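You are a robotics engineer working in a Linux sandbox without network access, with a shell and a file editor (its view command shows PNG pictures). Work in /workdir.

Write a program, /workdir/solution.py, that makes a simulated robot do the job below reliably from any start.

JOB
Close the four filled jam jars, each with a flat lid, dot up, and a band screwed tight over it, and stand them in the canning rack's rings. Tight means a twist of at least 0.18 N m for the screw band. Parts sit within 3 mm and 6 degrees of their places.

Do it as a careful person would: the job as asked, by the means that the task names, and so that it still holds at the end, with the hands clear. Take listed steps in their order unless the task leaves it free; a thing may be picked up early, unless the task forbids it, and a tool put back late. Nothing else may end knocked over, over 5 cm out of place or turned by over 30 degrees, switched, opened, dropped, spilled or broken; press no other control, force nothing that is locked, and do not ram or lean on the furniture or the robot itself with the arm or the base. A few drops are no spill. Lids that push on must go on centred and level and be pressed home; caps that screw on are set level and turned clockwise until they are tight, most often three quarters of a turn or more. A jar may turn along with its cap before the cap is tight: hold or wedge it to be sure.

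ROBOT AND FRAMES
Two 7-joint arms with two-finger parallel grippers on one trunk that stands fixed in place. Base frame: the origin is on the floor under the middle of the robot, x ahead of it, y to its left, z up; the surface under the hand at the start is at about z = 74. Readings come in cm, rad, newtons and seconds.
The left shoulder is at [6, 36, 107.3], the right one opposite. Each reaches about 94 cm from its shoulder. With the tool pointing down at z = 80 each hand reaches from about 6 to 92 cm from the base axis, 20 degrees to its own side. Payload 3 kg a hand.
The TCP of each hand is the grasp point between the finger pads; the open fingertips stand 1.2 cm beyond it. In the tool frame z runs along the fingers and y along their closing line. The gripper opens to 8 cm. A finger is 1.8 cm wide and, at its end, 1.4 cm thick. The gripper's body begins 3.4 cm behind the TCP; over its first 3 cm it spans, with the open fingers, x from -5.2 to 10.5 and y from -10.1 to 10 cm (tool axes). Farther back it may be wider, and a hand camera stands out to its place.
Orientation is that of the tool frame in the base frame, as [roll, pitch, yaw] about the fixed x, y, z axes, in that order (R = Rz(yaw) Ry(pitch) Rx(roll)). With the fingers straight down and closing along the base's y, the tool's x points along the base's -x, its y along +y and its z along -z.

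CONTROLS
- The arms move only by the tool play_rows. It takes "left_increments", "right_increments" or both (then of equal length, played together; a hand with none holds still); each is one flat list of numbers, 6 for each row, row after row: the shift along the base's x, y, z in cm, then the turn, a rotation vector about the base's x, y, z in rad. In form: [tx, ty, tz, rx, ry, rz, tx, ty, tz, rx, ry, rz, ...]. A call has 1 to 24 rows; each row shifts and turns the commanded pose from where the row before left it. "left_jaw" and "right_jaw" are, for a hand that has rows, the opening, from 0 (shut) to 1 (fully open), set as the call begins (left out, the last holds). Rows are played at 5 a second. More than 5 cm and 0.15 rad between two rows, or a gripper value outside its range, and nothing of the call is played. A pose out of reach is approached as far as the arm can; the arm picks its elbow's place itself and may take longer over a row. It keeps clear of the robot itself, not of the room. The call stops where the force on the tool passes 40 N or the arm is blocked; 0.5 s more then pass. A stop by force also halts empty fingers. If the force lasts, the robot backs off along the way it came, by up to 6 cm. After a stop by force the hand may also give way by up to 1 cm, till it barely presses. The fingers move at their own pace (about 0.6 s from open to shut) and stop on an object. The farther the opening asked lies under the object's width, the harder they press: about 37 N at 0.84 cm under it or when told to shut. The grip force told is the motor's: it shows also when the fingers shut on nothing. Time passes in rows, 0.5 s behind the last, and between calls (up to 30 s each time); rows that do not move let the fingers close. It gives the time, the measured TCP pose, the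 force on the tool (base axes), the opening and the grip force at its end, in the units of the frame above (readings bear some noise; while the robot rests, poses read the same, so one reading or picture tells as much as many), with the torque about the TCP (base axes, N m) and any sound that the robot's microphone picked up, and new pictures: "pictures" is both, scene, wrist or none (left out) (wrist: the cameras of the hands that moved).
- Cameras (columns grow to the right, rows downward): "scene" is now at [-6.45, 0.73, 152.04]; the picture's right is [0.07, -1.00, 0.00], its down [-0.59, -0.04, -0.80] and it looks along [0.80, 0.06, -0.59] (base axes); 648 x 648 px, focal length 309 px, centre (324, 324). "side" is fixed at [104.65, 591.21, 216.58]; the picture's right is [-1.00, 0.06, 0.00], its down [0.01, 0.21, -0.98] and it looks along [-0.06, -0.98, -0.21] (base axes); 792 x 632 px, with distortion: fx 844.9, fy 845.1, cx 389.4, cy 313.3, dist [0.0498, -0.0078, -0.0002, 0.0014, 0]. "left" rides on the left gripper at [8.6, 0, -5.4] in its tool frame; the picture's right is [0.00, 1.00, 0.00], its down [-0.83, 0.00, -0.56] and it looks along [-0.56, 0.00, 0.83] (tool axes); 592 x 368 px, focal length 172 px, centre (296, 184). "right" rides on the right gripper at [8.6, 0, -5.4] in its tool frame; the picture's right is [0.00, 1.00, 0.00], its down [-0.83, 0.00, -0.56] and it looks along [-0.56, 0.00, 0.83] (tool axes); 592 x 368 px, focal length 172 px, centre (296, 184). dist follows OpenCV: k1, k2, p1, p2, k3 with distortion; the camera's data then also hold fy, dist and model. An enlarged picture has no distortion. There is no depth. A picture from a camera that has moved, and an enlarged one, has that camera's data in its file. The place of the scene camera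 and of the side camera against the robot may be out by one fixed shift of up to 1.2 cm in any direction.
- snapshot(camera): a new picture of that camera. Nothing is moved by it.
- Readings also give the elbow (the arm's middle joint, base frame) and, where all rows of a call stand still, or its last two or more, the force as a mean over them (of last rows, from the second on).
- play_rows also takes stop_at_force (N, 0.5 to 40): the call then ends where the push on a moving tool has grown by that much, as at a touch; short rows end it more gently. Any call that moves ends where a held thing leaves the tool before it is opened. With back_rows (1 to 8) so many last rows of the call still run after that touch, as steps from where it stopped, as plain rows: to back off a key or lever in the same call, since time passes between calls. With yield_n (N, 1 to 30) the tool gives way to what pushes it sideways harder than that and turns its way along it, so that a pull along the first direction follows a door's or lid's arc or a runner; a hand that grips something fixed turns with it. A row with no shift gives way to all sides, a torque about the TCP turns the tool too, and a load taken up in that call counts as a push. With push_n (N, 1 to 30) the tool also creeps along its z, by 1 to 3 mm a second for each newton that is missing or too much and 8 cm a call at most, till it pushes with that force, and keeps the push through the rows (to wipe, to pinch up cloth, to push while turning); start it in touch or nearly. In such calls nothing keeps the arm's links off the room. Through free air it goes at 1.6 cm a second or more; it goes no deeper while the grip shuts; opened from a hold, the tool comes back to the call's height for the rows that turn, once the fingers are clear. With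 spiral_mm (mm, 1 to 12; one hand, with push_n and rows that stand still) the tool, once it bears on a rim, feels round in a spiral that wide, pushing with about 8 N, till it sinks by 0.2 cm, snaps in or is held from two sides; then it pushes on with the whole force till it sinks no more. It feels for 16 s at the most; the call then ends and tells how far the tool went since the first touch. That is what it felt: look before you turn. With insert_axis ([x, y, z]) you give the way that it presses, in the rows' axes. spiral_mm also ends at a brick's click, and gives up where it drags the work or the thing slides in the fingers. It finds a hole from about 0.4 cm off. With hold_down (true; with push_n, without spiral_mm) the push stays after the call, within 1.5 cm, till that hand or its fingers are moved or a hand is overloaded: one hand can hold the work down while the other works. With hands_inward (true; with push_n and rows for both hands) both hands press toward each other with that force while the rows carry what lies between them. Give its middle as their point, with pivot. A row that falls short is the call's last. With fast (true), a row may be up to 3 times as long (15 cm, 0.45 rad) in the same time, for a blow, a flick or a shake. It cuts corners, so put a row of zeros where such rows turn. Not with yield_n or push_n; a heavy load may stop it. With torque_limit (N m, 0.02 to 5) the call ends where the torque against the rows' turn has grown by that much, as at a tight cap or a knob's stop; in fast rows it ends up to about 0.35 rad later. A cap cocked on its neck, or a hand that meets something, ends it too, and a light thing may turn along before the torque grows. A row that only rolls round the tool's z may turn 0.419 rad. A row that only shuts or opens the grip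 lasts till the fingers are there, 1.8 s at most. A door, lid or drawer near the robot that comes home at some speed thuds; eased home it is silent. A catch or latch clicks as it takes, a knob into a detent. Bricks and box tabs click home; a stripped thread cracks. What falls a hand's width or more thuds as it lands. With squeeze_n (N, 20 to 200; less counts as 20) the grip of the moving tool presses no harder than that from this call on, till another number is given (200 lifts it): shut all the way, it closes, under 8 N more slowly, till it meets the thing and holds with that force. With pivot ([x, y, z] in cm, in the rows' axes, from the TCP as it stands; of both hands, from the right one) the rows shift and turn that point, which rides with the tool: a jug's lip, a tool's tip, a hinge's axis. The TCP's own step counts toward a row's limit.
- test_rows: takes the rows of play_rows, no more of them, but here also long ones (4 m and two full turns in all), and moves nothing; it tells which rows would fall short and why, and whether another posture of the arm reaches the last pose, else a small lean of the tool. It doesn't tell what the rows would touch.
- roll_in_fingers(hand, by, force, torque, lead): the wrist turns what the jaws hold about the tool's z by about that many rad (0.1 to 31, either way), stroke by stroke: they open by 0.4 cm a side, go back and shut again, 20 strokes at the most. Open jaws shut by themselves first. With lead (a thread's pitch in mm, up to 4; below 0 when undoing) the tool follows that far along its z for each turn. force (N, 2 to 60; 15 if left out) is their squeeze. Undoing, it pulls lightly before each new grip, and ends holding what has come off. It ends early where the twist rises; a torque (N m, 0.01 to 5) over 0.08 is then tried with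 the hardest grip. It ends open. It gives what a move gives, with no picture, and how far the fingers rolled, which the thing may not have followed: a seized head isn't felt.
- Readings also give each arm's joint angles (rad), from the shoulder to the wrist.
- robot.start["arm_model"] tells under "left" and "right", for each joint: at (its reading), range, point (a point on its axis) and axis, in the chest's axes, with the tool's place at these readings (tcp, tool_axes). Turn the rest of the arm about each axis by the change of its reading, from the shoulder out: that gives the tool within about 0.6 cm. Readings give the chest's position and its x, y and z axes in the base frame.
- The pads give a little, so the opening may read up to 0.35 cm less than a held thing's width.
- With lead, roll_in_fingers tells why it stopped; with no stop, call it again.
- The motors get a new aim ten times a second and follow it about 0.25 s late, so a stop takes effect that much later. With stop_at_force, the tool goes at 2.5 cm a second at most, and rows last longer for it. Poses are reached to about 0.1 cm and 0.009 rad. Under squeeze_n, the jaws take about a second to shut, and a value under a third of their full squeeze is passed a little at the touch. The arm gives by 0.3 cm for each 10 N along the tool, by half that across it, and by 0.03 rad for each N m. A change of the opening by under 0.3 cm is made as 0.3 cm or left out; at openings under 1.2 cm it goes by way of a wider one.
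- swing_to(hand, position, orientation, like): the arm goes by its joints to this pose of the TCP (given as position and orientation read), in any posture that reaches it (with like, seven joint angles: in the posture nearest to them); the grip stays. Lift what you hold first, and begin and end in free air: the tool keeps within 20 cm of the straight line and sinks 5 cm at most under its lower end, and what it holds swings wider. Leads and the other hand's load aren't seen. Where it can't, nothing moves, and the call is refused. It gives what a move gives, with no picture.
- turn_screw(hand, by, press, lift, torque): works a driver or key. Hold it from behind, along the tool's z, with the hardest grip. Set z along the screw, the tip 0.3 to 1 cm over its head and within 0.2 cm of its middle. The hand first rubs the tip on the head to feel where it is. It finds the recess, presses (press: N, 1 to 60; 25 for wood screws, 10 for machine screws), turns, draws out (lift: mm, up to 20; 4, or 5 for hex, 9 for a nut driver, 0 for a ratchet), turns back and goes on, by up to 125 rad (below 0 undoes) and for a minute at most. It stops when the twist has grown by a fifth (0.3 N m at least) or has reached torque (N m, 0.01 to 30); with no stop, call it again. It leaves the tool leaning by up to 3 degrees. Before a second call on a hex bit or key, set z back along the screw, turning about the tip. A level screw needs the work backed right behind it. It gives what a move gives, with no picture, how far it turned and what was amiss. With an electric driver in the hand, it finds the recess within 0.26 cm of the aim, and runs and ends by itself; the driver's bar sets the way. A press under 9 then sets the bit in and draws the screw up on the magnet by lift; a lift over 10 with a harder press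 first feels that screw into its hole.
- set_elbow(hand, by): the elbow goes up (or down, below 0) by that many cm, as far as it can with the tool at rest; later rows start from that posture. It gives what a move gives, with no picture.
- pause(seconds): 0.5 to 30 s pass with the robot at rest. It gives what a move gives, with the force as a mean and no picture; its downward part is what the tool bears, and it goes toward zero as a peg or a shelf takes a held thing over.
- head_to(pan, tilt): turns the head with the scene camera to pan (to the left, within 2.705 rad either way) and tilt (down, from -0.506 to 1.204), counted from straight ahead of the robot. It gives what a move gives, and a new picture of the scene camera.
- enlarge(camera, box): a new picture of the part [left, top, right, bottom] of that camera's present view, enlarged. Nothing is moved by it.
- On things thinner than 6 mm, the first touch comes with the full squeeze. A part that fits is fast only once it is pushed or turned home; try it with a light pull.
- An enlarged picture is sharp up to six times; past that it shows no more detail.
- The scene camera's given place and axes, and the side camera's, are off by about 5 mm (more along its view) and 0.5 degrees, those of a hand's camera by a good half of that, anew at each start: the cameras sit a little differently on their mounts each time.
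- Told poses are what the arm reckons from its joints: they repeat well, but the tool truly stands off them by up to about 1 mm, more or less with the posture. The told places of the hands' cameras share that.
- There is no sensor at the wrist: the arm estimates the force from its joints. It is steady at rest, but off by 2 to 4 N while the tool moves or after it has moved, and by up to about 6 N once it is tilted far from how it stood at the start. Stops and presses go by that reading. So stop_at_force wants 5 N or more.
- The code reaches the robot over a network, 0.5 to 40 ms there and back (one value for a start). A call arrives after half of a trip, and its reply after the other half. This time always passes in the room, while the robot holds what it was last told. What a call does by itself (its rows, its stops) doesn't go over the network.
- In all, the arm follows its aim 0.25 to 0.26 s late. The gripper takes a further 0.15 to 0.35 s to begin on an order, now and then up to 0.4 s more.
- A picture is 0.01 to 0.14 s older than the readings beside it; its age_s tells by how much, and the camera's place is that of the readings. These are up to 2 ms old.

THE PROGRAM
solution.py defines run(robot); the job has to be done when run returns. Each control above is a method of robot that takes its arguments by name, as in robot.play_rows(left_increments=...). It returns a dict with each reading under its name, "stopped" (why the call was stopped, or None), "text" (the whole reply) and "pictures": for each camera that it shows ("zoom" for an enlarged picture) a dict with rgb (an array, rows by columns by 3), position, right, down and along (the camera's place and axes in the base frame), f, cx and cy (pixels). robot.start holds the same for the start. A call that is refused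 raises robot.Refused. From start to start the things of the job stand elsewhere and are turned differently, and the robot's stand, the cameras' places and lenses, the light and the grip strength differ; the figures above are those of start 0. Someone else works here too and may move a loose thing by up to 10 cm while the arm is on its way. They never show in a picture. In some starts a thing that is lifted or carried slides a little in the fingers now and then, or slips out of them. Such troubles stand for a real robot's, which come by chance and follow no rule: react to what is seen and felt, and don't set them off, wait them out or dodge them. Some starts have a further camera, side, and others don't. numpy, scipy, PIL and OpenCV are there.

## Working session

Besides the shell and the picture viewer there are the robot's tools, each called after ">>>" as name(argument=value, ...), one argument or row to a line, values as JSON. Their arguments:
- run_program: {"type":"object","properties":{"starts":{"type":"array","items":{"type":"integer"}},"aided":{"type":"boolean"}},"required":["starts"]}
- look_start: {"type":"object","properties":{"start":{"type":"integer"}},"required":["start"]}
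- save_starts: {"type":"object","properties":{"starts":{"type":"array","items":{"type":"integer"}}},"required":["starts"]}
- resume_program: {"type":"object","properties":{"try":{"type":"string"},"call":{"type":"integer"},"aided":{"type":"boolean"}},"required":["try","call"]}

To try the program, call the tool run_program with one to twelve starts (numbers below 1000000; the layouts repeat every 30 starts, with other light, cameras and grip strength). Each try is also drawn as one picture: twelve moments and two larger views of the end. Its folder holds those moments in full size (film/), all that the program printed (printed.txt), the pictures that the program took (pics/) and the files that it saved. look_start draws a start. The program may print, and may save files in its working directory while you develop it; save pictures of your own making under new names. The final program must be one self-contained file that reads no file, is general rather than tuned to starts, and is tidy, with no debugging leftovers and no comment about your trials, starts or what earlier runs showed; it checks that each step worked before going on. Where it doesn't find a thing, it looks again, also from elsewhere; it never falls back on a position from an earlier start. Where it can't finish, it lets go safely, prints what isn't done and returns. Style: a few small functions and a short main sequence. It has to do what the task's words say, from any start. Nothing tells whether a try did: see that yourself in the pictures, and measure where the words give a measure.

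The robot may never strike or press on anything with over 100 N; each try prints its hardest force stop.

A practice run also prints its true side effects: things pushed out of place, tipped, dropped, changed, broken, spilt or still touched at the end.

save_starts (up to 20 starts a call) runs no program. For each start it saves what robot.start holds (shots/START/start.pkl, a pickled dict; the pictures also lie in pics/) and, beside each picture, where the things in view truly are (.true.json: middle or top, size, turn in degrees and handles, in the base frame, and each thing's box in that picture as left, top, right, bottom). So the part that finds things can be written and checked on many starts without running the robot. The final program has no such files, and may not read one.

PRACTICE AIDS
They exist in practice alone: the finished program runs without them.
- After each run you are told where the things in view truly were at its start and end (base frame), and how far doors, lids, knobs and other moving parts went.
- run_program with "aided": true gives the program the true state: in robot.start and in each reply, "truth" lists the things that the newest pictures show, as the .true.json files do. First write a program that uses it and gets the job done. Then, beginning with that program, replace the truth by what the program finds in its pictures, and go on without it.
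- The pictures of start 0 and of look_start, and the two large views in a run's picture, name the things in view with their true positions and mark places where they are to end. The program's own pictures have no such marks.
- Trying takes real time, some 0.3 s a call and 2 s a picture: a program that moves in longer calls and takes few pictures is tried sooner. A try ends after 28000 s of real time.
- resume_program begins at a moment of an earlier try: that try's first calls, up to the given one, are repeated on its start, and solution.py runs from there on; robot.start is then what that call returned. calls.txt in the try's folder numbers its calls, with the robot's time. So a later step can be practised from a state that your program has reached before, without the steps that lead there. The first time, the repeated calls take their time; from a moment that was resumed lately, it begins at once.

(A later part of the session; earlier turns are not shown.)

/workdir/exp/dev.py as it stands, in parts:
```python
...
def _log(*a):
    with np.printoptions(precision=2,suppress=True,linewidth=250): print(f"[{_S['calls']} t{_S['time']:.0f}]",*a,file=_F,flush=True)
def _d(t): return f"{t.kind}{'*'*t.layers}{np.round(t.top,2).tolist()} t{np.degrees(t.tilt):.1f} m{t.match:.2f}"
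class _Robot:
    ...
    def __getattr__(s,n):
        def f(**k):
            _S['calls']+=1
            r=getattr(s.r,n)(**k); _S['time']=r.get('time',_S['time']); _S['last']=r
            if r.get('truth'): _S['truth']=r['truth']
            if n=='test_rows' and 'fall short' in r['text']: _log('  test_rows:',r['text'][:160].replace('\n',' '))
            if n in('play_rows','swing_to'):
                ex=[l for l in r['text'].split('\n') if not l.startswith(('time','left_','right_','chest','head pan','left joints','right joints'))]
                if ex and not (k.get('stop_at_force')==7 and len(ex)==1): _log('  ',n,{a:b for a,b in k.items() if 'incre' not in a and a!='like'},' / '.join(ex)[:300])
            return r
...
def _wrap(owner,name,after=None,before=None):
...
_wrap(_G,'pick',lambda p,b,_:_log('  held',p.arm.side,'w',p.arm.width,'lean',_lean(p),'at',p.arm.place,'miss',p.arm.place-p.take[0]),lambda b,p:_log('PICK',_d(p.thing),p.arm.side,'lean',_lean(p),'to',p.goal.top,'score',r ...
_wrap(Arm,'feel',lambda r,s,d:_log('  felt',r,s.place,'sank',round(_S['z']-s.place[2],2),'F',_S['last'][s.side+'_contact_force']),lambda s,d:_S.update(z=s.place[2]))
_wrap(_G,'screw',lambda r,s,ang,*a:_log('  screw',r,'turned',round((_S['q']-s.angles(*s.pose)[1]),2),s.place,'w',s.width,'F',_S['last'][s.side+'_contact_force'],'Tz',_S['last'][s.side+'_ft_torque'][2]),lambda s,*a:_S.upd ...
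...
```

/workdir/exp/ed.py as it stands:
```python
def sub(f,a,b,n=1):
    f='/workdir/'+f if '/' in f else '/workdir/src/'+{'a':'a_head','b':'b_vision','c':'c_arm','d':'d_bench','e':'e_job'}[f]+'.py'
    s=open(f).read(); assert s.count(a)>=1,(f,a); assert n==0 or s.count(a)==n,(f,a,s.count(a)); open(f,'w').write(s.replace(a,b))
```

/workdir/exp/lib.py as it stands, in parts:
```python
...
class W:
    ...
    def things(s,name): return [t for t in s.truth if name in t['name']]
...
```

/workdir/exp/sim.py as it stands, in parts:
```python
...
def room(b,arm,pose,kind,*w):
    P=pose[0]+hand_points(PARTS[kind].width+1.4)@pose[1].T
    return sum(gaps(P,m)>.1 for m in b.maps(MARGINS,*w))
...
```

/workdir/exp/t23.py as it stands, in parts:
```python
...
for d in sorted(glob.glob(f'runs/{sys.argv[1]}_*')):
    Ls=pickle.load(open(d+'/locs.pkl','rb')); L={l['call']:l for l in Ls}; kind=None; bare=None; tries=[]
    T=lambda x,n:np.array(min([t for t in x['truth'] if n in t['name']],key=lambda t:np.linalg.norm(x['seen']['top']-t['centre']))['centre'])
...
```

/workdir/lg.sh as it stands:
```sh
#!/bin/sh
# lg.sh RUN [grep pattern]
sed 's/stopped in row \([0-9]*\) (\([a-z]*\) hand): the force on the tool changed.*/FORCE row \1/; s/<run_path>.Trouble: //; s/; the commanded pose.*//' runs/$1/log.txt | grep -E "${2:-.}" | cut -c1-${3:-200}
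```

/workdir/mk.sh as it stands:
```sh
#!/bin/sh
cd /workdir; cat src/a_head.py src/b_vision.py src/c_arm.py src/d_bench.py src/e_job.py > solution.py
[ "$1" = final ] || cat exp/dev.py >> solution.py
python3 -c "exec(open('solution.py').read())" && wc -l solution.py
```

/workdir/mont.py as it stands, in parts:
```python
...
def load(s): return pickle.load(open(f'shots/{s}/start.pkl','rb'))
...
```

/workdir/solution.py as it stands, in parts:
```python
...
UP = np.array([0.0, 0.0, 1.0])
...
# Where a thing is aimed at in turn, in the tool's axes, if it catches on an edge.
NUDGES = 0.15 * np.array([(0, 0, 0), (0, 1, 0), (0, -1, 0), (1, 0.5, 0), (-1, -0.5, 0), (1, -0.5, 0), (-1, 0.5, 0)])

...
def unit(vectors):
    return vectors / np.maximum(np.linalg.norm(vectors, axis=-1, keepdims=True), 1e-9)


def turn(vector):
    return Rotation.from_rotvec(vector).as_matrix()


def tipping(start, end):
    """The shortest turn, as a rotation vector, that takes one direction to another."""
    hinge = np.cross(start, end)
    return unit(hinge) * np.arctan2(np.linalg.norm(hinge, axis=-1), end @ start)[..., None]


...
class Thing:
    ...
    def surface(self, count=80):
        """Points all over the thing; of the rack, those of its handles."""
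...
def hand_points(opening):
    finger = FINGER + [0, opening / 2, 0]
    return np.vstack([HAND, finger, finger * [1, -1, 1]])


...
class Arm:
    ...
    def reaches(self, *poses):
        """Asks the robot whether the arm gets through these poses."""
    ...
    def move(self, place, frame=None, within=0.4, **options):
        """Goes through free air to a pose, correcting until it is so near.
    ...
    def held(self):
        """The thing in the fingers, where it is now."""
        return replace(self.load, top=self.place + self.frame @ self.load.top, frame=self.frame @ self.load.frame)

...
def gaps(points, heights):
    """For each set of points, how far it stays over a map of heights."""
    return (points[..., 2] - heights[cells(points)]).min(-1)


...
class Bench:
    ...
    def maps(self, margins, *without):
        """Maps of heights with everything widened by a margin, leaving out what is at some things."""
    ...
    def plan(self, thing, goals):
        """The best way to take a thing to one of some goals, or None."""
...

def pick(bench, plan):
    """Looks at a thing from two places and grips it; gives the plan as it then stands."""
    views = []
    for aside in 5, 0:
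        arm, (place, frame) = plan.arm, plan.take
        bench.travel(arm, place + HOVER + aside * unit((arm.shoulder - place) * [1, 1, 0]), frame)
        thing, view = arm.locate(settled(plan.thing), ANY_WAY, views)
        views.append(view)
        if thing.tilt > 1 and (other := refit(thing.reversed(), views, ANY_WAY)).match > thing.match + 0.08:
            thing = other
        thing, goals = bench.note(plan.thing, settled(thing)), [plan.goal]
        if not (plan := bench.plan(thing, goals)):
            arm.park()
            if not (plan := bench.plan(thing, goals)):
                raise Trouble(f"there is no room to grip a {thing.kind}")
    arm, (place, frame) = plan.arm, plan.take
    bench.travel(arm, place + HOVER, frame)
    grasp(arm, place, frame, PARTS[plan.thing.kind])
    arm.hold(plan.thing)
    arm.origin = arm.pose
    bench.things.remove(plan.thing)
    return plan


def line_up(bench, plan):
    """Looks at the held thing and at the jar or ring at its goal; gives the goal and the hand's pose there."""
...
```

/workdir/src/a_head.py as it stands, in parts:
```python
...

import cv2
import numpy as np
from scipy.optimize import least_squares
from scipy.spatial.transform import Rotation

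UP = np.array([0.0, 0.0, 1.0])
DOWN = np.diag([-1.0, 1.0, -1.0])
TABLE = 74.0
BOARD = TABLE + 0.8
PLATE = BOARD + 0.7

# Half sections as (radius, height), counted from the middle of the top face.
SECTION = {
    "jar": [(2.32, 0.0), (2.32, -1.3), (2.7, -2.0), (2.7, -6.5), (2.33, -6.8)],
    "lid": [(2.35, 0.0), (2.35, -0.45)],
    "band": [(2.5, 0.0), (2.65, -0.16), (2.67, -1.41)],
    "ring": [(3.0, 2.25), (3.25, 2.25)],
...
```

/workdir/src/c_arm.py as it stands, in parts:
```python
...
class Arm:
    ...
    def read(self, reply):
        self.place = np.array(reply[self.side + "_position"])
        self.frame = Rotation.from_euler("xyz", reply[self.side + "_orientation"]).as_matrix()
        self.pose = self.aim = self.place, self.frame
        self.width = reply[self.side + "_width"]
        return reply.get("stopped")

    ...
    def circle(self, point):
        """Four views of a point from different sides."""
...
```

```bash
cd /workdir && ./lg.sh 031_start12 'PICK|seen|felt|held|TROUBLE|cal' 150 | awk '/cal/{print} /PICK band/{n++} n>=3' | head -120
```

```text
[36 t66] cal left [-0.17 -0.25 -0.57 -0.7   0.33  0.43] 0.48
[48 t93] cal right [ 0.3   0.04 -0.49 -0.11  0.07 -0.21] 0.22
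[507 t921] PICK band[58.67, -11.97, 76.29] t0.0 m0.44 right lean 0 to [65.89 -1.   82.5 ] score 10.0
[509 t923]    seen band[58.54, -12.16, 76.11] t10.4 m0.88 d [-0.13 -0.19 -0.18] 
[512 t926]    seen band[58.61, -12.07, 75.97] t10.8 m0.87 d [ 0.07  0.09 -0.14] 
[518 t936]   held right w 5.25 lean 9 at [ 58.63 -11.98  76.21] miss [-0.05  0.09  0.05]
[521 t940]    seen jar*[65.91, -1.04, 81.56] t0.0 m0.74 d [ 0.02 -0.04 -0.04] 
[522 t940]    seen band[66.12, 0.74, 89.93] t2.6 m0.92 d [-0.17 -0.07  0.01] 
[526 t950]   felt True [66.11 -0.77 82.91] sank 0.89 F [0.0, 0.6, 0.9]
[527 t950]    seen band[66.04, -0.88, 82.71] t6.0 m0.80 d [0.03 0.05 0.02] 
[530 t952]    seen jar*[65.9, -1.04, 81.58] t0.0 m0.73 d [-0.01 -0.   -0.02] 
[531 t952]    seen band[66.03, 0.66, 89.94] t4.1 m0.90 d [-0.01 -0.01  0.01] 
[536 t962]   felt True [65.94 -0.85 83.11] sank 0.63 F [-2.6, 1.9, 0.6]
[537 t962]    seen band[65.88, -0.98, 82.97] t0.5 m0.78 d [ 0.01 -0.03  0.06] 
[540 t964]    seen jar*[65.89, -1.02, 81.53] t0.0 m0.73 d [-0.01  0.02 -0.07] 
[541 t964]    seen band[66.03, 0.66, 89.98] t4.1 m0.90 d [-0.02 -0.   -0.02] 
[546 t974]   felt True [66.17 -0.83 83.02] sank 0.64 F [-1.0, 1.4, -0.5]
[547 t974]    seen band[66.12, -0.95, 82.9] t4.1 m0.73 d [0.04 0.01 0.04] 
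[550 t976]    seen jar*[65.96, -1.06, 81.68] t0.0 m0.78 d [ 0.07 -0.04  0.08] 
[551 t976]    seen band[66.09, 0.68, 89.98] t7.0 m0.84 d [ 0.02  0.02 -0.08] 
[555 t985]   felt True [65.85 -1.17 83.22] sank 0.5 F [-1.6, 1.9, 1.3]
[556 t985]    seen band[65.72, -1.27, 83.11] t3.6 m0.81 d [-0.11 -0.02  0.1 ] 
[559 t987]    seen jar*[65.91, -1.09, 81.53] t0.0 m0.76 d [-0.05 -0.03 -0.07] 
[560 t987]    seen band[66.11, 0.72, 90.08] t3.3 m0.90 d [ 0.06 -0.01 -0.06] 
[564 t996]   felt True [66.11 -0.83 82.91] sank 0.84 F [-0.6, 1.4, 0.9]
[565 t996]    seen band[66.03, -0.92, 82.75] t4.6 m0.79 d [-0.02  0.03 -0.  ] 
[568 t999]    seen jar*[65.98, -1.07, 81.67] t0.0 m0.78 d [0.07 0.02 0.07] 
[569 t999]    seen band[66.05, 0.77, 89.99] t7.6 m0.83 d [0.04 0.02 0.03] 
[573 t1007]   felt True [66.09 -1.13 83.28] sank 0.41 F [-0.2, 2.1, 1.0]
[574 t1007]    seen band[66.06, -1.22, 83.17] t2.8 m0.81 d [ 0.01 -0.03  0.02] 
[577 t1010]    seen jar*[65.95, -1.12, 81.57] t0.0 m0.77 d [-0.03 -0.05 -0.03] 
[578 t1010]    seen band[66.09, 0.72, 89.95] t5.3 m0.88 d [-0.01 -0.04 -0.06] 
[583 t1020]   felt True [66.06 -0.78 83.17] sank 0.53 F [-0.6, 0.4, 1.8]
[584 t1020]    seen band[66.02, -0.88, 83.07] t3.9 m0.72 d [-0.    0.03  0.07] 
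[585 t1021] TROUBLE a band did not come to rest at its height
[590 t1036]   felt True [ 58.55 -12.05  76.29] sank 2.98 F [0.3, 0.3, 1.3]
[617 t1109]    seen lid[65.95, -0.99, 81.86] t0.1 m0.95 d [ 0.    0.01 -0.02] 
[622 t1115] PICK band[61.24, -22.63, 76.34] t0.0 m0.41 right lean 9 to [65.95 -0.99 82.5 ] score 11.0
[624 t1118]    seen band[61.2, -22.83, 76.15] t15.0 m0.85 d [-0.04 -0.2  -0.19] 
[627 t1120]    seen band[61.24, -22.78, 76.05] t15.7 m0.88 d [ 0.04  0.05 -0.1 ] 
[632 t1129]   held right w 5.21 lean 0 at [ 61.25 -22.79  76.08] miss [ 0.04  0.01 -0.09]
[635 t1133]    seen jar*[65.93, -1.01, 81.61] t0.0 m0.72 d [-0.01 -0.02  0.01] 
[636 t1133]    seen band[65.91, -1.06, 90.05] t3.4 m0.85 d [-0.06 -0.03  0.05] 
[640 t1141]   felt True [66.08 -0.93 82.98] sank 0.5 F [-2.0, -0.7, 0.0]
[641 t1141]    seen band[66.08, -1.0, 82.99] t1.3 m0.78 d [ 0.06 -0.03 -0.01] 
[644 t1144]    seen jar*[65.96, -1.0, 81.6] t0.0 m0.73 d [0.02 0.01 0.  ] 
[645 t1144]    seen band[65.85, -1.01, 90.17] t3.0 m0.84 d [-0.08  0.06  0.01] 
[649 t1152]   felt True [65.93 -0.99 82.99] sank 0.51 F [0.5, 1.1, 0.9]
[650 t1152]    seen band[65.8, -1.02, 83.0] t1.1 m0.74 d [-0.04 -0.03  0.  ] 
[653 t1155]    seen jar*[65.94, -1.03, 81.49] t0.0 m0.71 d [-0.01 -0.03 -0.11] 
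[654 t1155]    seen band[65.85, -1.09, 90.18] t2.6 m0.85 d [ 0.05 -0.01 -0.01] 
[658 t1163]   felt True [66.16 -1.   83.08] sank 0.48 F [-0.5, 3.2, 1.0]
[659 t1163]    seen band[66.07, -1.04, 83.11] t0.9 m0.73 d [-0.01 -0.    0.02] 
[662 t1166]    seen jar*[66.0, -1.07, 81.65] t0.0 m0.76 d [ 0.06 -0.04  0.05] 
[663 t1166]    seen band[65.87, -1.06, 90.15] t3.1 m0.87 d [ 0.02  0.02 -0.07] 
[667 t1174]   felt True [65.94 -1.17 83.11] sank 0.5 F [2.1, 0.1, 0.4]
[668 t1174]    seen band[65.81, -1.24, 83.12] t2.7 m0.80 d [-0.06 -0.04  0.06] 
[671 t1176]    seen jar*[65.94, -1.1, 81.49] t0.0 m0.71 d [-0.06 -0.03 -0.11] 
[672 t1176]    seen band[65.87, -1.1, 90.19] t4.9 m0.89 d [ 0.05  0.04 -0.01] 
[676 t1185]   felt True [66.17 -0.93 83.11] sank 0.48 F [-1.7, 0.6, 0.2]
[677 t1185]    seen band[66.13, -0.99, 83.13] t2.2 m0.81 d [ 0.04 -0.03  0.02] 
[680 t1187]    seen jar*[66.01, -1.06, 81.62] t0.0 m0.75 d [0.06 0.04 0.02] 
[681 t1187]    seen band[65.82, -1.06, 90.2] t4.2 m0.88 d [-0.04  0.03 -0.07] 
[685 t1196]   felt True [66.09 -1.19 83.22] sank 0.36 F [-0.3, 0.2, 1.0]
[686 t1196]    seen band[66.04, -1.25, 83.24] t1.3 m0.80 d [ 0.03 -0.03  0.07] 
[689 t1198]    seen jar*[65.97, -1.05, 81.62] t0.0 m0.76 d [-0.04  0.01  0.02] 
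[690 t1198]    seen band[65.86, -1.01, 90.12] t4.1 m0.88 d [-0.06  0.05 -0.01] 
[694 t1208]   felt True [66.01 -0.93 82.51] sank 1.03 F [-0.3, -0.1, 0.9]
[695 t1208]    seen band[66.0, -0.96, 82.51] t1.7 m0.80 d [ 0.09 -0.02 -0.01] 
[698 t1211]    seen band[65.87, -1.03, 82.42] t0.8 m0.89 d [-0.1   0.02 -0.08] 
[700 t1216]    seen band[65.89, -1.1, 82.34] t1.0 m0.86 d [-0.08 -0.04 -0.16] 
[707 t1231]    seen band[65.83, -1.13, 82.22] t0.7 m0.81 d [-0.08 -0.02 -0.03] 
[711 t1240]    seen band[65.87, -1.17, 82.14] t0.5 m0.92 d [ 0.04 -0.03 -0.07] 
[718 t1255]    seen band[66.0, -1.22, 81.96] t0.5 m0.90 d [ 0.11 -0.07 -0.08] 
[722 t1264]    seen band[66.0, -1.28, 81.92] t0.4 m0.92 d [-0.   -0.06 -0.03] 
[731 t1278]    seen band[66.48, -1.11, 82.06] t1.3 m0.78 d [0.26 0.03 0.23] 
[734 t1281]    seen band[66.44, -1.06, 81.91] t0.9 m0.91 d [-0.04  0.05 -0.15] 
[743 t1297]    seen band[66.74, -0.77, 81.99] t0.9 m0.78 d [ 0.17 -0.21  0.18] 
[746 t1300]    seen band[66.79, -0.78, 81.9] t0.6 m0.92 d [ 0.05 -0.   -0.09] 
[751 t1310] PICK jar**[66.79, -0.78, 81.6] t0.0 m0.00 left lean 0 to [70.81 16.3  82.3 ] score 12.3
[753 t1313]    seen jar**[66.63, -0.73, 81.55] t0.6 m0.78 d [-0.16  0.05 -0.05] 
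[756 t1316]    seen jar**[66.61, -0.68, 81.57] t0.7 m0.75 d [-0.01  0.05  0.02] 
[761 t1325]   held left w 5.28 lean 9 at [66.63 -0.78 79.5 ] miss [ 0.   -0.05  0.03]
[764 t1330]    seen ring[70.79, 16.23, 75.5] t0.0 m0.86 d [-0.02 -0.07  0.  ] 
[765 t1330]    seen jar**[72.47, 16.01, 89.76] t0.3 m0.63 d [-0.06 -0.19  0.02] 
[770 t1341]   felt True [71.02 16.4  80.23] sank 1.48 F [-0.2, -0.9, -1.2]
[771 t1341]    seen jar**[70.84, 16.22, 82.31] t0.3 m0.60 d [-0.02 -0.   -0.01] 
[774 t1345]    seen jar**[70.83, 16.23, 82.28] t0.8 m0.70 d [ 0.04 -0.   -0.02] 
[798 t1387] PICK jar[71.79, 43.17, 81.74] t1.7 m0.66 left lean 0 to [65.75 -1.25 81.6 ] score 13.9
[800 t1414]    seen jar[71.71, 43.28, 81.6] t0.3 m0.73 d [-0.09  0.12 -0.14] 
[803 t1416]    seen jar[71.64, 43.31, 81.63] t0.3 m0.74 d [-0.06  0.02  0.03] 
[808 t1424]   held left w 5.35 lean 0 at [71.59 43.3  79.39] miss [-0.05 -0.01 -0.04]
[811 t1429]    seen jar[65.56, -1.14, 90.9] t1.0 m0.50 d [-0.14  0.13 -0.03] 
[816 t1440]   felt True [65.9  -1.38 79.41] sank 1.5 F [0.7, -0.7, 1.4]
[817 t1440]    seen jar[65.84, -1.37, 81.62] t1.1 m0.53 d [ 0.02 -0.06 -0.  ] 
[820 t1443]    seen jar[65.84, -1.35, 81.55] t0.4 m0.75 d [ 0.09 -0.1  -0.05] 
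[824 t1449] PICK lid[74.0, -12.57, 77.16] t1.4 m0.32 right lean 0 to [65.75 -1.25 81.88] score 9.9
[826 t1453]    seen lid[74.03, -12.63, 77.0] t0.3 m0.96 d [ 0.03 -0.06 -0.17] 
[829 t1454]    seen lid[73.99, -12.64, 77.03] t0.7 m0.95 d [-0.04 -0.01  0.04] 
[835 t1464]   held right w 4.55 lean 0 at [ 74.06 -12.67  77.59] miss [ 0.07 -0.03  0.01]
[838 t1467]    seen jar[65.88, -1.34, 81.53] t0.0 m0.67 d [ 0.13 -0.09 -0.07] 
[839 t1467]    seen lid[65.72, -1.24, 89.37] t0.1 m0.78 d [ 0.04 -0.01 -0.1 ] 
[843 t1477]   felt True [65.95 -1.34 82.82] sank 1.67 F [-1.1, 0.6, 2.9]
[844 t1477]    seen lid[65.9, -1.3, 82.17] t0.1 m0.79 d [-0.02  0.04  0.  ] 
[847 t1480]    seen lid[65.9, -1.28, 81.84] t0.2 m0.95 d [ 0.02  0.07 -0.04] 
[849 t1482]    seen lid[65.9, -1.3, 81.85] t0.1 m0.95 d [ 0.02  0.05 -0.03] 
[850 t1482] PICK band[58.51, -11.98, 76.36] t0.0 m0.42 right lean 0 to [65.9 -1.3 82.5] score 10.0
[852 t1484]    seen band[58.38, -12.15, 76.07] t10.0 m0.87 d [-0.13 -0.18 -0.29] 
[855 t1486]    seen band[58.43, -12.08, 75.96] t10.8 m0.84 d [ 0.05  0.07 -0.11] 
[860 t1495]   held right w 5.31 lean 0 at [ 58.4  -12.1   76.02] miss [-0.01 -0.02 -0.06]
[863 t1499]    seen jar*[65.89, -1.36, 81.65] t0.0 m0.74 d [-0.01 -0.06  0.05] 
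[864 t1499]    seen band[65.85, -1.3, 89.98] t2.9 m0.84 d [-0.07 -0.04 -0.03] 
[868 t1508]   felt True [65.98 -1.38 82.57] sank 1.01 F [-0.4, 1.0, 1.0]
[869 t1508]    seen band[65.94, -1.37, 82.49] t1.3 m0.80 d [0.03 0.02 0.01] 
[872 t1511]    seen band[65.82, -1.41, 82.42] t0.6 m0.89 d [-0.07 -0.05 -0.08] 
[874 t1516]    seen band[65.85, -1.49, 82.37] t1.0 m0.87 d [-0.04 -0.13 -0.13] 
[881 t1530]    seen band[65.72, -1.36, 82.24] t0.7 m0.83 d [-0.06  0.1  -0.03] 
[885 t1539]    seen band[65.75, -1.43, 82.14] t0.2 m0.92 d [ 0.03 -0.06 -0.1 ] 
[893 t1555]    seen band[65.7, -1.36, 81.96] t0.9 m0.92 d [-0.02  0.05 -0.09] 
[897 t1564]    seen band[65.7, -1.41, 81.92] t0.5 m0.92 d [-0.   -0.06 -0.04] 
```

```bash
cd /workdir && cat > exp/t24.py <<'EOF'
import glob,re,sys,pickle,numpy as np
rows=[]
for d in sorted(glob.glob('runs/03[01]_*')):
    L=pickle.load(open(d+'/locs.pkl','rb'))
    for i,l in enumerate(L):
        g=l['guess']
        if g['kind']=='band' and i>=2 and L[i-1]['guess']['kind']=='band' and L[i-2]['guess']['kind']=='jar' and L[i-2]['guess']['layers']==1 and l['pose'][0][2]<84.5 and L[i-1]['pose'][0][2]>87:
            jar=L[i-2]['seen']['top']; b=l['seen']['top']; F=l['pose'][1]
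            ax=l['seen']['frame'][:,2]
            bot=b-1.41*ax
            off=(b-jar)*[1,1,0]; offb=(bot-jar)*[1,1,0]
            # prediction from hover measure
            h=L[i-1]; inh=(h['seen']['top']-h['pose'][0])@h['pose'][1]; pred=l['pose'][0]+F@inh
            tr=None
            if l['truth']:
                T=lambda n:min([t for t in l['truth'] if n in t['name']],key=lambda t:np.linalg.norm(b-t['centre']),default=None)
                tb,tj,tl=T('band'),T('jam jar'),T('jar lid')
                if tb and tj and tl: tr=(np.subtract(tb['centre'],tj['centre'])[:2],np.subtract(tl['centre'],tj['centre'])[:2],tb['tilt'])
            rows.append((d[5:],l['call'],b[2],off,offb,(pred-jar)*[1,1,0],F,tr,np.degrees(np.arccos(ax[2]))))
pickle.dump(rows,open('/tmp/t24.pkl','wb'))
import matplotlib; matplotlib.use('Agg'); import matplotlib.pyplot as plt
fig,A=plt.subplots(2,3,figsize=(15,10))
for r in rows:
    ok=r[2]<82.72; c='g' if ok else 'r'; F=r[6]
    for k,v in enumerate((r[3],r[5])):
        A[0,k].plot(v[0],v[1],c+'.'); t=v@F; A[1,k].plot(t[0],t[1],c+'.')
    if r[7]: 
        j=np.random.uniform(-.02,.02,2); A[0,2].plot(*(r[7][0]+j),c+'.'); A[1,2].plot(*(r[7][0]-r[7][1]+j),c+'.')
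for a,t in zip(A.ravel(),['seen base','pred base','true band-jar','seen tool','pred tool','true band-lid']): a.set_title(t); a.set_xlim(-.45,.45); a.set_ylim(-.45,.45); a.grid()
plt.tight_layout(); plt.savefig('v/a.png',dpi=75)
print(len(rows),sum(r[2]<82.72 for r in rows))
EOF
python3 exp/t24.py
```

```text
Traceback (most recent call last):
  File "/workdir/exp/t24.py", line 21, in <module>
    import matplotlib; matplotlib.use('Agg'); import matplotlib.pyplot as plt
    ^^^^^^^^^^^^^^^^^
ModuleNotFoundError: No module named 'matplotlib'
```

```bash
cd /workdir && python3 - <<'EOF'
s=open('exp/t24.py').read()
s=s[:s.index('import matplotlib')]+'''import cv2
im=np.full((800,1200,3),255,np.uint8)
def P(r,c,v,col): cv2.circle(im,(int(200+400*c+v[0]*400),int(200+400*r-v[1]*400)),3,col,-1)
for k,t in enumerate(['seen base','pred base','true band-jar','seen tool','pred tool','true band-lid']):
    r,c=divmod(k,3); cv2.putText(im,t,(400*c+5,400*r+15),0,.5,(0,0,0))
    for q in range(-4,5):
        col=(0,0,0) if q==0 else (220,220,220)
        cv2.line(im,(400*c+200+40*q,400*r+30),(400*c+200+40*q,400*r+370),col); cv2.line(im,(400*c+30,400*r+200+40*q),(400*c+370,400*r+200+40*q),col)
for r in rows:
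    ok=r[2]<82.72; c=(0,170,0) if ok else (0,0,255); F=r[6]
    for k,v in enumerate((r[3],r[5])): P(0,k,v,c); P(1,k,v@F,c)
    if r[7]:
        j=np.random.uniform(-.02,.02,2); P(0,2,r[7][0]+j,c); P(1,2,r[7][0]-r[7][1]+j,c)
cv2.imwrite('v/a.png',im)
print(len(rows),sum(r[2]<82.72 for r in rows))
'''
open('exp/t24.py','w').write(s)
EOF
python3 exp/t24.py
```

```text
146 97
```

View /workdir/v/a.png

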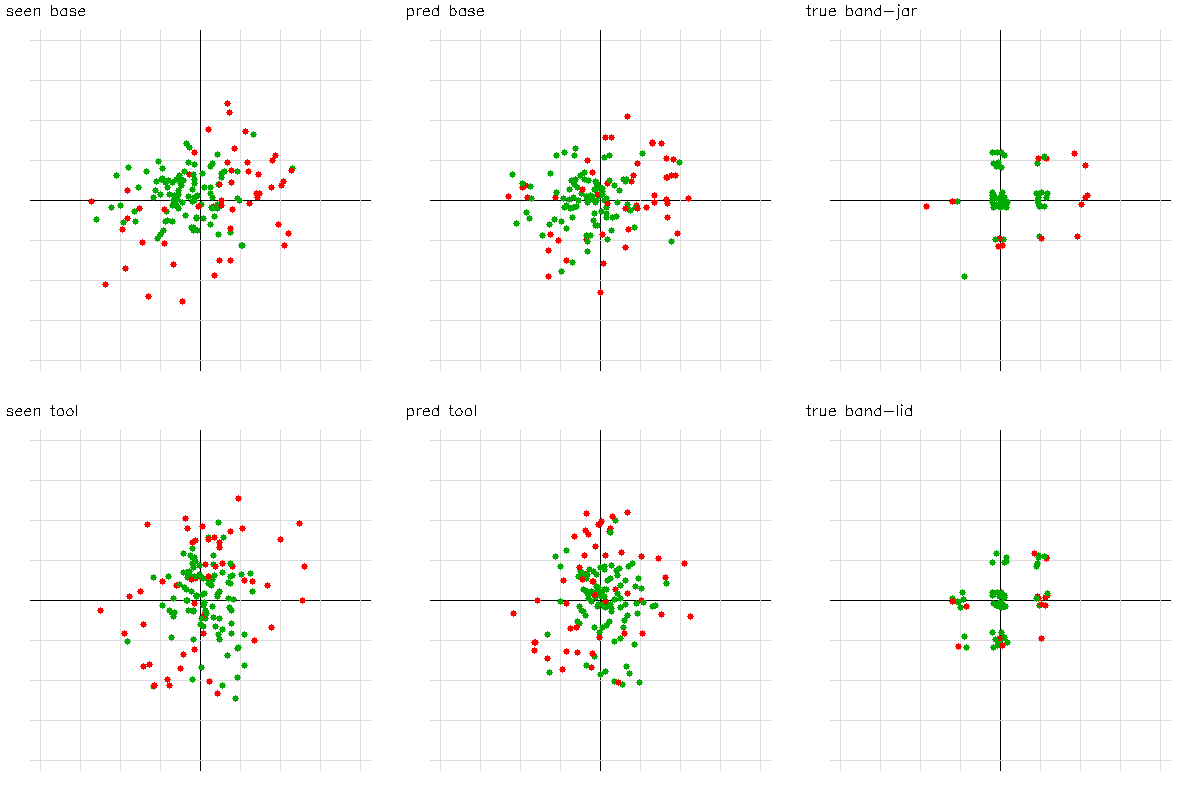

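```bash
cd /workdir && cat > exp/t25.py <<'EOF'
import glob,re,sys,pickle,numpy as np
np.set_printoptions(precision=2,suppress=True,linewidth=200)
R=[]
for d in sorted(glob.glob('runs/030_*')):
    L=pickle.load(open(d+'/locs.pkl','rb'))
    for i,l in enumerate(L):
        g=l['guess']
        if g['kind']=='band' and i>=2 and L[i-1]['guess']['kind']=='band' and L[i-2]['guess']['kind']=='jar' and L[i-2]['guess']['layers']==1 and l['pose'][0][2]<84.5 and L[i-1]['pose'][0][2]>87:
            def err(l,n,h):
                s=l['seen']; c=s['top']-h*s['frame'][:,2]
                t=min([t for t in l['truth'] if n in t['name']],key=lambda t:np.linalg.norm(c-t['centre']),default=None)
                return c-t['centre'] if t else np.full(3,np.nan)
            F=l['pose'][1]
            e=[err(L[i-2],'jam jar',3.4),err(L[i-2],'jar lid',0),err(L[i-1],'band',.7),err(l,'band',.7)]
            R.append((d[9:],F,e,l['seen']['top'][2]<82.72))
E=np.array([r[2] for r in R])[...,:2]; T=np.array([np.array(r[2])*[1,1,0]@r[1] for r in R])[...,:2]
for n,k in zip(['jar','lid','band hover','band low'],range(4)): print(n,'base',np.nanmean(E[:,k],0),np.nanstd(E[:,k],0),'tool',np.nanmean(T[:,k],0),np.nanstd(T[:,k],0))
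print('diff base',np.nanmean(E[:,2]-E[:,0],0),np.nanstd(E[:,2]-E[:,0],0),'tool',np.nanmean(T[:,2]-T[:,0],0),np.nanstd(T[:,2]-T[:,0],0))
print('diff low base',np.nanmean(E[:,3]-E[:,0],0),np.nanstd(E[:,3]-E[:,0],0),'tool',np.nanmean(T[:,3]-T[:,0],0),np.nanstd(T[:,3]-T[:,0],0))
for r,e,t in zip(R,E,T): print(r[0],'yaw',round(np.degrees(np.arctan2(r[1][1,0],r[1][0,0]))),'lean',round(np.degrees(np.arcsin(r[1][2,0]))),'jar',e[0],'band',e[2],'low',e[3],'difftool',t[2]-t[0],r[3])
EOF
python3 exp/t25.py | head -70
```

```text
jar base [ 0.01 -0.01] [0.09 0.06] tool [-0.03 -0.02] [0.06 0.09]
lid base [-0. -0.] [0.09 0.07] tool [-0.02 -0.02] [0.07 0.08]
band hover base [-0.02  0.01] [0.09 0.07] tool [-0.02 -0.02] [0.07 0.09]
band low base [-0.02  0.  ] [0.1  0.07] tool [-0.01 -0.02] [0.07 0.1 ]
diff base [-0.04  0.02] [0.06 0.06] tool [ 0.   -0.01] [0.06 0.06]
diff low base [-0.03  0.01] [0.06 0.07] tool [ 0.02 -0.01] [0.07 0.07]
start11 yaw 110 lean 18 jar [-0.04 -0.07] band [ 0.02 -0.09] low [-0.01 -0.05] difftool [-0.03  0.05] True
start11 yaw 100 lean 1 jar [ 0.04 -0.01] band [-0.03 -0.06] low [-0.   -0.02] difftool [-0.04 -0.08] False
start11 yaw 100 lean 2 jar [ 0.04 -0.02] band [-0.06 -0.14] low [-0.03 -0.05] difftool [-0.1  -0.12] False
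start11 yaw 101 lean 3 jar [ 0.1  -0.06] band [-0.01 -0.11] low [-0.04 -0.08] difftool [-0.02 -0.12] True
start11 yaw -100 lean 3 jar [-0.15  0.1 ] band [-0.05  0.  ] low [-0.02 -0.03] difftool [ 0.08 -0.11] True
start11 yaw -100 lean 3 jar [-0.07  0.  ] band [-0.04  0.07] low [-0.04  0.05] difftool [-0.08 -0.02] True
start14 yaw 99 lean 18 jar [-0.01 -0.14] band [ 0.04 -0.01] low [ 0.1  -0.05] difftool [0.11 0.06] True
start14 yaw -110 lean 0 jar [-0.06  0.02] band [-0.07 -0.05] low [-0.11 -0.03] difftool [ 0.07 -0.02] True
start14 yaw -110 lean 31 jar [-0.14 -0.03] band [-0.15 -0.08] low [-0.13  0.  ] difftool [ 0.04 -0.01] True
start14 yaw -110 lean 1 jar [-0.08 -0.07] band [-0.11 -0.02] low [-0.14  0.02] difftool [-0.04  0.04] True
start16 yaw 100 lean 2 jar [ 0.06 -0.03] band [-0.06  0.02] low [-0.08  0.08] difftool [ 0.08 -0.1 ] False
start16 yaw 100 lean 2 jar [ 0.03 -0.06] band [-0.01 -0.  ] low [-0.02 -0.02] difftool [ 0.06 -0.03] False
start16 yaw 100 lean 0 jar [ 0.09 -0.07] band [-0.1   0.01] low [-0.11  0.03] difftool [ 0.11 -0.17] True
start16 yaw -110 lean 0 jar [-0.03  0.07] band [-0.05  0.06] low [-0.    0.02] difftool [0.01 0.01] True
start16 yaw -110 lean 1 jar [0.03 0.08] band [-0.02  0.09] low [-0.04  0.  ] difftool [0.01 0.05] True
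start16 yaw -110 lean 3 jar [ 0.05 -0.  ] band [0.02 0.09] low [-0.01  0.08] difftool [-0.08  0.06] True
start18 yaw 100 lean 2 jar [ 0.01 -0.11] band [-0.01 -0.15] low [-0.1  -0.09] difftool [-0.03 -0.03] True
start18 yaw -109 lean 8 jar [ 0.03 -0.01] band [-0.04  0.05] low [-0.06 -0.03] difftool [-0.04  0.08] True
start18 yaw -110 lean 0 jar [-0.05  0.05] band [-0.08  0.08] low [-0.03  0.08] difftool [-0.02  0.05] True
start18 yaw -110 lean 7 jar [-0.05  0.04] band [-0.01  0.01] low [-0.09  0.08] difftool [ 0.01 -0.04] True
start19 yaw -110 lean 18 jar [ 0.07 -0.06] band [0.08 0.01] low [-0.01 -0.01] difftool [-0.07  0.01] True
start19 yaw -110 lean 3 jar [ 0.11 -0.  ] band [0.03 0.03] low [0.   0.08] difftool [-0.    0.08] True
start19 yaw -110 lean 0 jar [0.09 0.07] band [0.01 0.02] low [0.01 0.02] difftool [0.08 0.05] True
start19 yaw -110 lean 1 jar [0.09 0.05] band [0.07 0.  ] low [0.02 0.04] difftool [0.06 0.01] False
start19 yaw -110 lean 2 jar [0.13 0.05] band [ 0.07 -0.02] low [-0.02 -0.04] difftool [0.08 0.03] True
start2 yaw -89 lean 0 jar [-0.03  0.02] band [-0.16  0.09] low [-0.03  0.05] difftool [-0.07  0.12] True
start2 yaw -90 lean 1 jar [-0.09  0.07] band [-0.07  0.03] low [-0.1  -0.01] difftool [ 0.04 -0.02] True
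start2 yaw -90 lean 1 jar [-0.05  0.08] band [-0.04  0.02] low [-0.08  0.03] difftool [ 0.06 -0.01] True
start2 yaw -39 lean 20 jar [-0.02 -0.06] band [-0.08 -0.02] low [-0.06  0.05] difftool [-0.07  0.01] False
start2 yaw -40 lean 21 jar [-0.03 -0.03] band [-0.1 -0. ] low [-0.04 -0.03] difftool [-0.07  0.02] True
start20 yaw 100 lean 1 jar [-0.1  -0.05] band [-0.21  0.01] low [-0.12 -0.01] difftool [ 0.08 -0.09] True
start20 yaw 100 lean 18 jar [-0.13 -0.11] band [-0.19 -0.02] low [-0.18 -0.09] difftool [ 0.1  -0.04] False
start20 yaw 100 lean 13 jar [-0.11 -0.11] band [-0.17 -0.11] low [-0.18 -0.04] difftool [ 0.01 -0.06] False
start20 yaw 100 lean 13 jar [-0.06 -0.11] band [-0.15 -0.08] low [-0.15 -0.05] difftool [ 0.04 -0.09] True
start20 yaw -110 lean 0 jar [-0.11  0.01] band [-0.07  0.02] low [-0.08 -0.05] difftool [-0.03 -0.04] True
start20 yaw -110 lean 0 jar [-0.07 -0.04] band [-0.07  0.01] low [-0.07 -0.04] difftool [-0.05  0.02] True
start25 yaw 100 lean 1 jar [0.03 0.04] band [-0.08  0.  ] low [-0.03  0.06] difftool [-0.01 -0.12] True
start25 yaw -110 lean 12 jar [-0.05 -0.07] band [-0.11 -0.03] low [-0.01 -0.02] difftool [-0.02  0.07] True
start25 yaw -110 lean 0 jar [-0.09 -0.  ] band [-0.04  0.03] low [-0.17  0.07] difftool [-0.05 -0.04] True
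start25 yaw -109 lean 3 jar [-0.07 -0.  ] band [-0.06  0.07] low [-0.05  0.03] difftool [-0.08  0.01] True
start27 yaw 110 lean 1 jar [0.03 0.09] band [-0.1   0.21] low [-0.07  0.2 ] difftool [ 0.15 -0.08] True
start27 yaw -100 lean 1 jar [ 0.16 -0.03] band [0.09 0.06] low [ 0.11 -0.05] difftool [-0.08  0.09] False
start27 yaw -100 lean 1 jar [ 0.16 -0.01] band [0.16 0.03] low [ 0.18 -0.06] difftool [-0.04  0.01] False
start27 yaw -100 lean 2 jar [ 0.03 -0.01] band [ 0.06 -0.03] low [0.11 0.05] difftool [ 0.02 -0.04] False
start27 yaw -100 lean 2 jar [0.12 0.  ] band [0.13 0.05] low [0.16 0.22] difftool [-0.05 -0.01] True
start27 yaw -50 lean 21 jar [ 0.08 -0.06] band [0.09 0.01] low [ 0.1 -0.1] difftool [-0.05 -0.05] True
start27 yaw -60 lean 12 jar [ 0.19 -0.05] band [ 0.08 -0.01] low [0.19 0.  ] difftool [-0.09  0.07] True
start3 yaw -90 lean 1 jar [0.07 0.12] band [0.05 0.21] low [0.05 0.18] difftool [-0.09  0.02] True
start3 yaw -110 lean 0 jar [0.05 0.12] band [0.05 0.14] low [0.05 0.14] difftool [-0.02  0.01] True
start3 yaw -110 lean 1 jar [0.08 0.06] band [0.1 0.2] low [0.08 0.11] difftool [-0.14  0.03] True
start3 yaw -109 lean 21 jar [0.07 0.07] band [0.02 0.09] low [0.06 0.11] difftool [-0.01  0.05] True
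start7 yaw 110 lean 11 jar [ 0.09 -0.05] band [ 0.04 -0.05] low [ 0.  -0.1] difftool [ 0.02 -0.05] True
start7 yaw -100 lean 2 jar [0.08 0.05] band [ 0.12 -0.02] low [ 0.16 -0.07] difftool [ 0.06 -0.05] True
start7 yaw -100 lean 1 jar [ 0.13 -0.01] band [0.06 0.01] low [ 0.12 -0.07] difftool [-0.01  0.07] False
start7 yaw -100 lean 1 jar [0.19 0.06] band [ 0.1  -0.01] low [ 0.11 -0.03] difftool [0.08 0.07] False
start7 yaw -100 lean 1 jar [ 0.14 -0.03] band [ 0.08 -0.08] low [ 0.12 -0.09] difftool [0.06 0.04] False
start7 yaw -100 lean 3 jar [0.17 0.02] band [ 0.08 -0.02] low [ 0.06 -0.1 ] difftool [0.05 0.08] False
start7 yaw -100 lean 6 jar [ 0.1  -0.04] band [ 0.05 -0.06] low [ 0.12 -0.06] difftool [0.03 0.05] True
start7 yaw -100 lean 1 jar [ 0.1  -0.05] band [ 0.12 -0.05] low [ 0.1 -0.1] difftool [-0.01 -0.02] True
start9 yaw 100 lean 10 jar [-0.11 -0.05] band [-0.18 -0.  ] low [-0.27 -0.06] difftool [ 0.06 -0.06] True
start9 yaw 99 lean 18 jar [-0.16 -0.12] band [-0.24  0.  ] low [-0.21 -0.02] difftool [ 0.13 -0.05] True
start9 yaw -98 lean 30 jar [-0.08  0.04] band [-0.12 -0.01] low [-0.2  -0.02] difftool [0.04 0.03] True
start9 yaw -100 lean 1 jar [-0.16  0.03] band [-0.11 -0.01] low [-0.22  0.  ] difftool [ 0.03 -0.06] True
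```

```bash
cd /workdir && python3 - <<'EOF'
import numpy as np
rng=np.random.default_rng(0)
N=np.array([(0,0),(0,1),(0,-1),(1,.5),(-1,-.5),(1,-.5),(-1,.5)])
for sb,sn,R in (.055,.055,.135),(.07,.04,.14),(.08,.05,.16):
  for a in 0,.05,.08,.1,.12,.15:
    b=rng.normal(0,sb,(200000,1,2))+[0,.04]; e=b+rng.normal(0,sn,(200000,7,2))+a*N
    ok=np.linalg.norm(e,axis=2)<R; first=np.where(ok.any(1),ok.argmax(1)+1,8)
    print(sb,sn,a,'p1',ok[:,0].mean().round(2),'mean',first.mean().round(2),'fail',(first==8).mean().round(4))
EOF
python3 show_truth.py 2>/dev/null | head -5 | cut -c1-400; cat show_truth.py
```

```text
0.055 0.055 0 p1 0.73 mean 1.53 fail 0.0146
0.055 0.055 0.05 p1 0.74 mean 1.56 fail 0.011
0.055 0.055 0.08 p1 0.74 mean 1.57 fail 0.0076
0.055 0.055 0.1 p1 0.73 mean 1.6 fail 0.0065
0.055 0.055 0.12 p1 0.73 mean 1.65 fail 0.0077
0.055 0.055 0.15 p1 0.73 mean 1.76 fail 0.0189
0.07 0.04 0 p1 0.74 mean 1.79 fail 0.0549
0.07 0.04 0.05 p1 0.74 mean 1.75 fail 0.0364
0.07 0.04 0.08 p1 0.74 mean 1.69 fail 0.0204
0.07 0.04 0.1 p1 0.74 mean 1.67 fail 0.0132
0.07 0.04 0.12 p1 0.74 mean 1.66 fail 0.0086
0.07 0.04 0.15 p1 0.74 mean 1.71 fail 0.0065
0.08 0.05 0 p1 0.73 mean 1.76 fail 0.047
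0.08 0.05 0.05 p1 0.73 mean 1.73 fail 0.0341
0.08 0.05 0.08 p1 0.73 mean 1.69 fail 0.0229
0.08 0.05 0.1 p1 0.73 mean 1.68 fail 0.0164
0.08 0.05 0.12 p1 0.73 mean 1.67 fail 0.0117
0.08 0.05 0.15 p1 0.73 mean 1.69 fail 0.008
--- 0 L [55.39, 28.39, 103.05] [3.142, 0.0, 3.141] R [56.73, -18.68, 104.15] [0.073, 0.637] [0.02, -0.0, 107.29] f [308.6, 171.5, 171.5, 844.9]
   canning board [72.0, 26.5, 0.8] [72.6, 11.8, 74.4]y-90
   canning rack [21.8, 19.6, 4.8] [74.8, 11.8, 77.2]y-90
   filled jam jar [5.4, 5.4, 6.8] [73.9, 29.5, 78.2]y-146 [84.0, 31.0, 78.2]y-153 [59.7, 25.9, 78.2]y-46 [69.7, 41.9, 78.2]y116
   flat jar lid [4.7, 4.7, 0.5] [81.5, -4.7, 76.7]y-90 [81.5, -12.7, 76.7]y-90 [73.5, -4.7, 76.7]y-90 [73.5, -12.7, 76.7]y-90
import json,pickle,glob
for s in range(30):
    T={}
    for f in sorted(glob.glob(f'shots/{s}/pics/*.true.json')):
        for t in json.load(open(f))['things']:
            T[(t['name'],tuple(t['centre']))]=t
    st=pickle.load(open(f'shots/{s}/start.pkl','rb'))
    print('---',s,'L',st['left_position'],st['left_orientation'],'R',st['right_position'],st['head pan, tilt'],st['chest position'], 'f',[p['f'] for p in st['pictures'].values()])
    by={}
    for (n,c),t in T.items(): by.setdefault(n,[]).append(t)
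    for n in sorted(by):
        print('  ',n,by[n][0]['size'],' '.join(f"{t['centre']}y{t['yaw']:.0f}"+(f" TILT{t['tilt']}" if t['tilt'] else '') for t in by[n]))
```

```bash
cd /workdir && python3 show_truth.py | grep -E '^---|filled jam|canning board' | sed 's/ L \[.*//; s/filled jam jar \[5.4, 5.4, 6.8\]//; s/canning board \[72.0, 26.5, 0.8\]//' | paste - - - | sed 's/y-\?[0-9]*//g; s/  */ /g' | cut -c1-200
```

```text
--- 0	 [72.6, 11.8, 74.4]	 [73.9, 29.5, 78.2] [84.0, 31.0, 78.2] [59.7, 25.9, 78.2] [69.7, 41.9, 78.2]
--- 1	 [73.3, 1.7, 74.4]	 [82.2, 19.4, 78.2] [80.2, 28.8, 78.2] [65.0, 16.6, 78.2] [70.8, 26.4, 78.2]
--- 2	 [72.1, 1.0, 74.4]	 [83.8, 19.7, 78.2] [59.3, 25.7, 78.2] [72.7, 18.9, 78.2] [70.1, 31.9, 78.2]
--- 3	 [73.0, 2.0, 74.4]	 [58.0, 25.5, 77.8] TILT15 [86.2, 28.9, 78.2] [79.1, 19.0, 78.2] [70.7, 34.0, 78.2]
--- 4	 [73.0, 7.0, 74.4]	 [60.2, 2.1, 78.2] [60.4, 29.1, 78.2] [83.1, 24.7, 78.2] [69.1, 40.6, 78.2]
--- 5	 [73.1, -7.3, 74.4]	 [79.4, 16.3, 78.2] [60.2, 2.9, 78.2] [62.8, 18.1, 78.2] [71.0, 25.6, 78.2]
--- 6	 [78.0, 12.0, 74.4]	 [75.4, 34.9, 78.2] [59.0, 21.7, 76.6] TILT90 [66.7, 30.8, 78.2] [74.3, 45.6, 78.2]
--- 7	 [73.0, -3.0, 74.4]	 [80.0, 14.0, 78.2] [80.5, 23.2, 78.2] [65.9, 20.5, 78.2] [72.3, 32.0, 78.2]
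--- 8	 [73.2, 1.8, 74.4]	 [85.0, 19.8, 78.2] [87.6, 34.1, 77.9] TILT16 [63.7, 19.3, 78.2] [70.3, 34.9, 78.2]
--- 9	 [73.0, 12.0, 74.4]	 [58.1, 35.5, 77.9] TILT16 [60.8, 20.9, 78.2] [69.0, 29.5, 78.2] [72.9, 43.9, 78.2]
--- 10	 [73.0, -3.0, 74.4]	 [82.9, 15.6, 78.2] [91.5, 26.5, 76.7] TILT90 [58.0, 16.4, 77.8] TILT15 [69.6, 22.0, 78.2]
--- 11	 [73.0, 12.0, 74.4]	 [58.1, 25.0, 77.9] TILT16 [81.7, 35.1, 78.2] [70.2, 28.6, 78.2] [69.4, 43.3, 78.2]
--- 12	 [73.0, 12.0, 74.4]	 [86.1, 42.5, 78.2] [64.7, 30.2, 78.2] [61.0, 7.7, 78.2] [71.7, 43.4, 78.2]
--- 13	 [73.0, 2.0, 74.4]	 [54.6, 14.4, 76.6] TILT90 [65.3, 28.6, 78.2] [58.2, -0.8, 77.9] TILT17 [73.2, 36.5, 78.2]
--- 14	 [73.0, 7.0, 74.4]	 [58.1, 4.3, 77.9] TILT16 [78.7, 27.4, 78.2] [58.0, 14.1, 77.9] TILT15 [74.3, 40.9, 78.2]
--- 15	 [73.3, 10.8, 74.4]	 [76.6, 33.7, 78.2] [85.2, 36.9, 78.2] [64.0, 31.5, 78.2] [71.6, 42.6, 78.2]
--- 16	 [85.0, 24.0, 78.2] [73.4, 34.4, 78.2] [59.4, 14.9, 76.6] TILT90 [81.9, 42.3, 78.2]	--- 17
 [78.0, 7.0, 74.4]	 [59.3, 24.7, 76.7] TILT91 [82.7, 34.4, 78.2] [81.4, 24.0, 78.2] [74.0, 34.5, 78.2]	--- 18
 [77.0, 8.2, 74.4]	 [68.5, 24.7, 78.2] [84.4, 25.7, 78.2] [64.5, 14.3, 78.2] [78.4, 36.4, 78.2]	--- 19
 [72.7, 12.1, 74.4]	 [80.5, 31.0, 78.2] [77.6, 39.1, 78.2] [91.0, 42.6, 76.6] TILT90 [69.8, 43.9, 78.2]	--- 20
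 [73.0, 12.0, 74.4]	 [83.0, 35.9, 78.2] [54.0, 42.9, 76.7] TILT91 [64.0, 29.4, 78.2] [69.2, 46.7, 78.2]	--- 21
 [73.0, -8.0, 74.4]	 [83.9, 8.5, 78.2] [82.3, 19.2, 78.2] [62.8, 11.1, 78.2] [73.3, 17.4, 78.2]	--- 22
 [73.0, 2.0, 74.4]	 [85.7, 22.1, 78.2] [87.9, 34.6, 77.9] TILT16 [64.9, 24.5, 78.2] [72.9, 31.0, 78.2]	--- 23
 [73.0, -8.0, 74.4]	 [70.0, 13.5, 78.2] [88.0, 20.9, 77.9] TILT15 [60.3, 9.5, 78.2] [71.3, 26.2, 78.2]	--- 24
 [60.7, 12.0, 78.2] [75.4, 15.4, 78.2] [71.7, 7.5, 78.2] [69.4, 26.1, 78.2]	--- 25	 [73.3, 3.8, 74.4]
 [54.1, 2.0, 76.6] TILT90 [81.4, 29.6, 78.2] [67.7, 19.4, 78.2] [70.1, 28.4, 78.2]	--- 26	 [73.1, 2.0, 74.4]
 [80.0, 19.0, 78.2] [84.4, 28.7, 78.2] [61.2, 24.0, 78.2] [71.0, 32.7, 78.2]	--- 27	 [73.0, -3.0, 74.4]
 [85.7, 18.4, 78.2] [91.6, 26.8, 76.6] TILT90 [54.2, 11.7, 76.7] TILT91 [74.1, 25.6, 78.2]	--- 28	 [73.0, 2.0, 74.4]
 [91.3, 28.2, 76.6] TILT90 [78.1, 27.5, 78.2] [54.9, 24.5, 76.6] TILT90 [69.0, 29.5, 78.2]	--- 29	 [73.0, 2.0, 74.4]
 [81.7, 20.5, 78.2] [86.2, 32.8, 78.2] [64.7, 20.5, 78.2] [69.0, 29.5, 78.2]		
```

```bash
cd /workdir && cat > /tmp/p.py <<'EOF'
exec(open('exp/ed.py').read())
sub('a','NUDGES = 0.15 *','NUDGES = 0.12 *')
sub('e','''def pick(bench, plan):''','''def draw_in(bench, arm):
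    """Rights a held jar that leaned off the board and brings it in from the edge, as far as there is room."""
    axis = arm.held().axis
    frame = turn(tipping(axis, UP)) @ arm.frame
    points = np.vstack([hand_points(arm.width), arm.load.surface(16)]) @ frame.T
    places = arm.place + 1.6 * UP - np.outer([3, 4, 5, 6], unit(axis * [1, 1, 0]))
    free = np.minimum.accumulate(gaps(places[:, None] + points, bench.maps([0.75])[0])) > 0.3
    way = [(arm.place + 1.2 * UP, arm.frame)] + [(place, frame) for place in places[free][-1:]]
    for pose in way if arm.reaches(*way) else ():
        arm.move(*pose)


def pick(bench, plan):''')
sub('e','''    bench.things.remove(plan.thing)
    return plan
''','''    bench.things.remove(plan.thing)
    if plan.thing.kind == "jar" and 0.15 < plan.thing.tilt < 0.6:
        draw_in(bench, arm)
    return plan
''')
sub('exp/dev.py','''_wrap(Arm,'feel',''','''_wrap(_G,'draw_in',lambda r,b,a:_log('  drawn in',a.place,_d(a.held())))
_wrap(Arm,'feel',''')
sub('exp/dev.py','''if not l.startswith(('time',''','''if not l.startswith(('stops so far','time',''')
EOF
python3 /tmp/p.py && ./mk.sh && cp solution.py /tmp/full.py && cat >> solution.py <<'EOF'
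def cover(*a): raise SystemExit
EOF
```

```text
1151 solution.py
```

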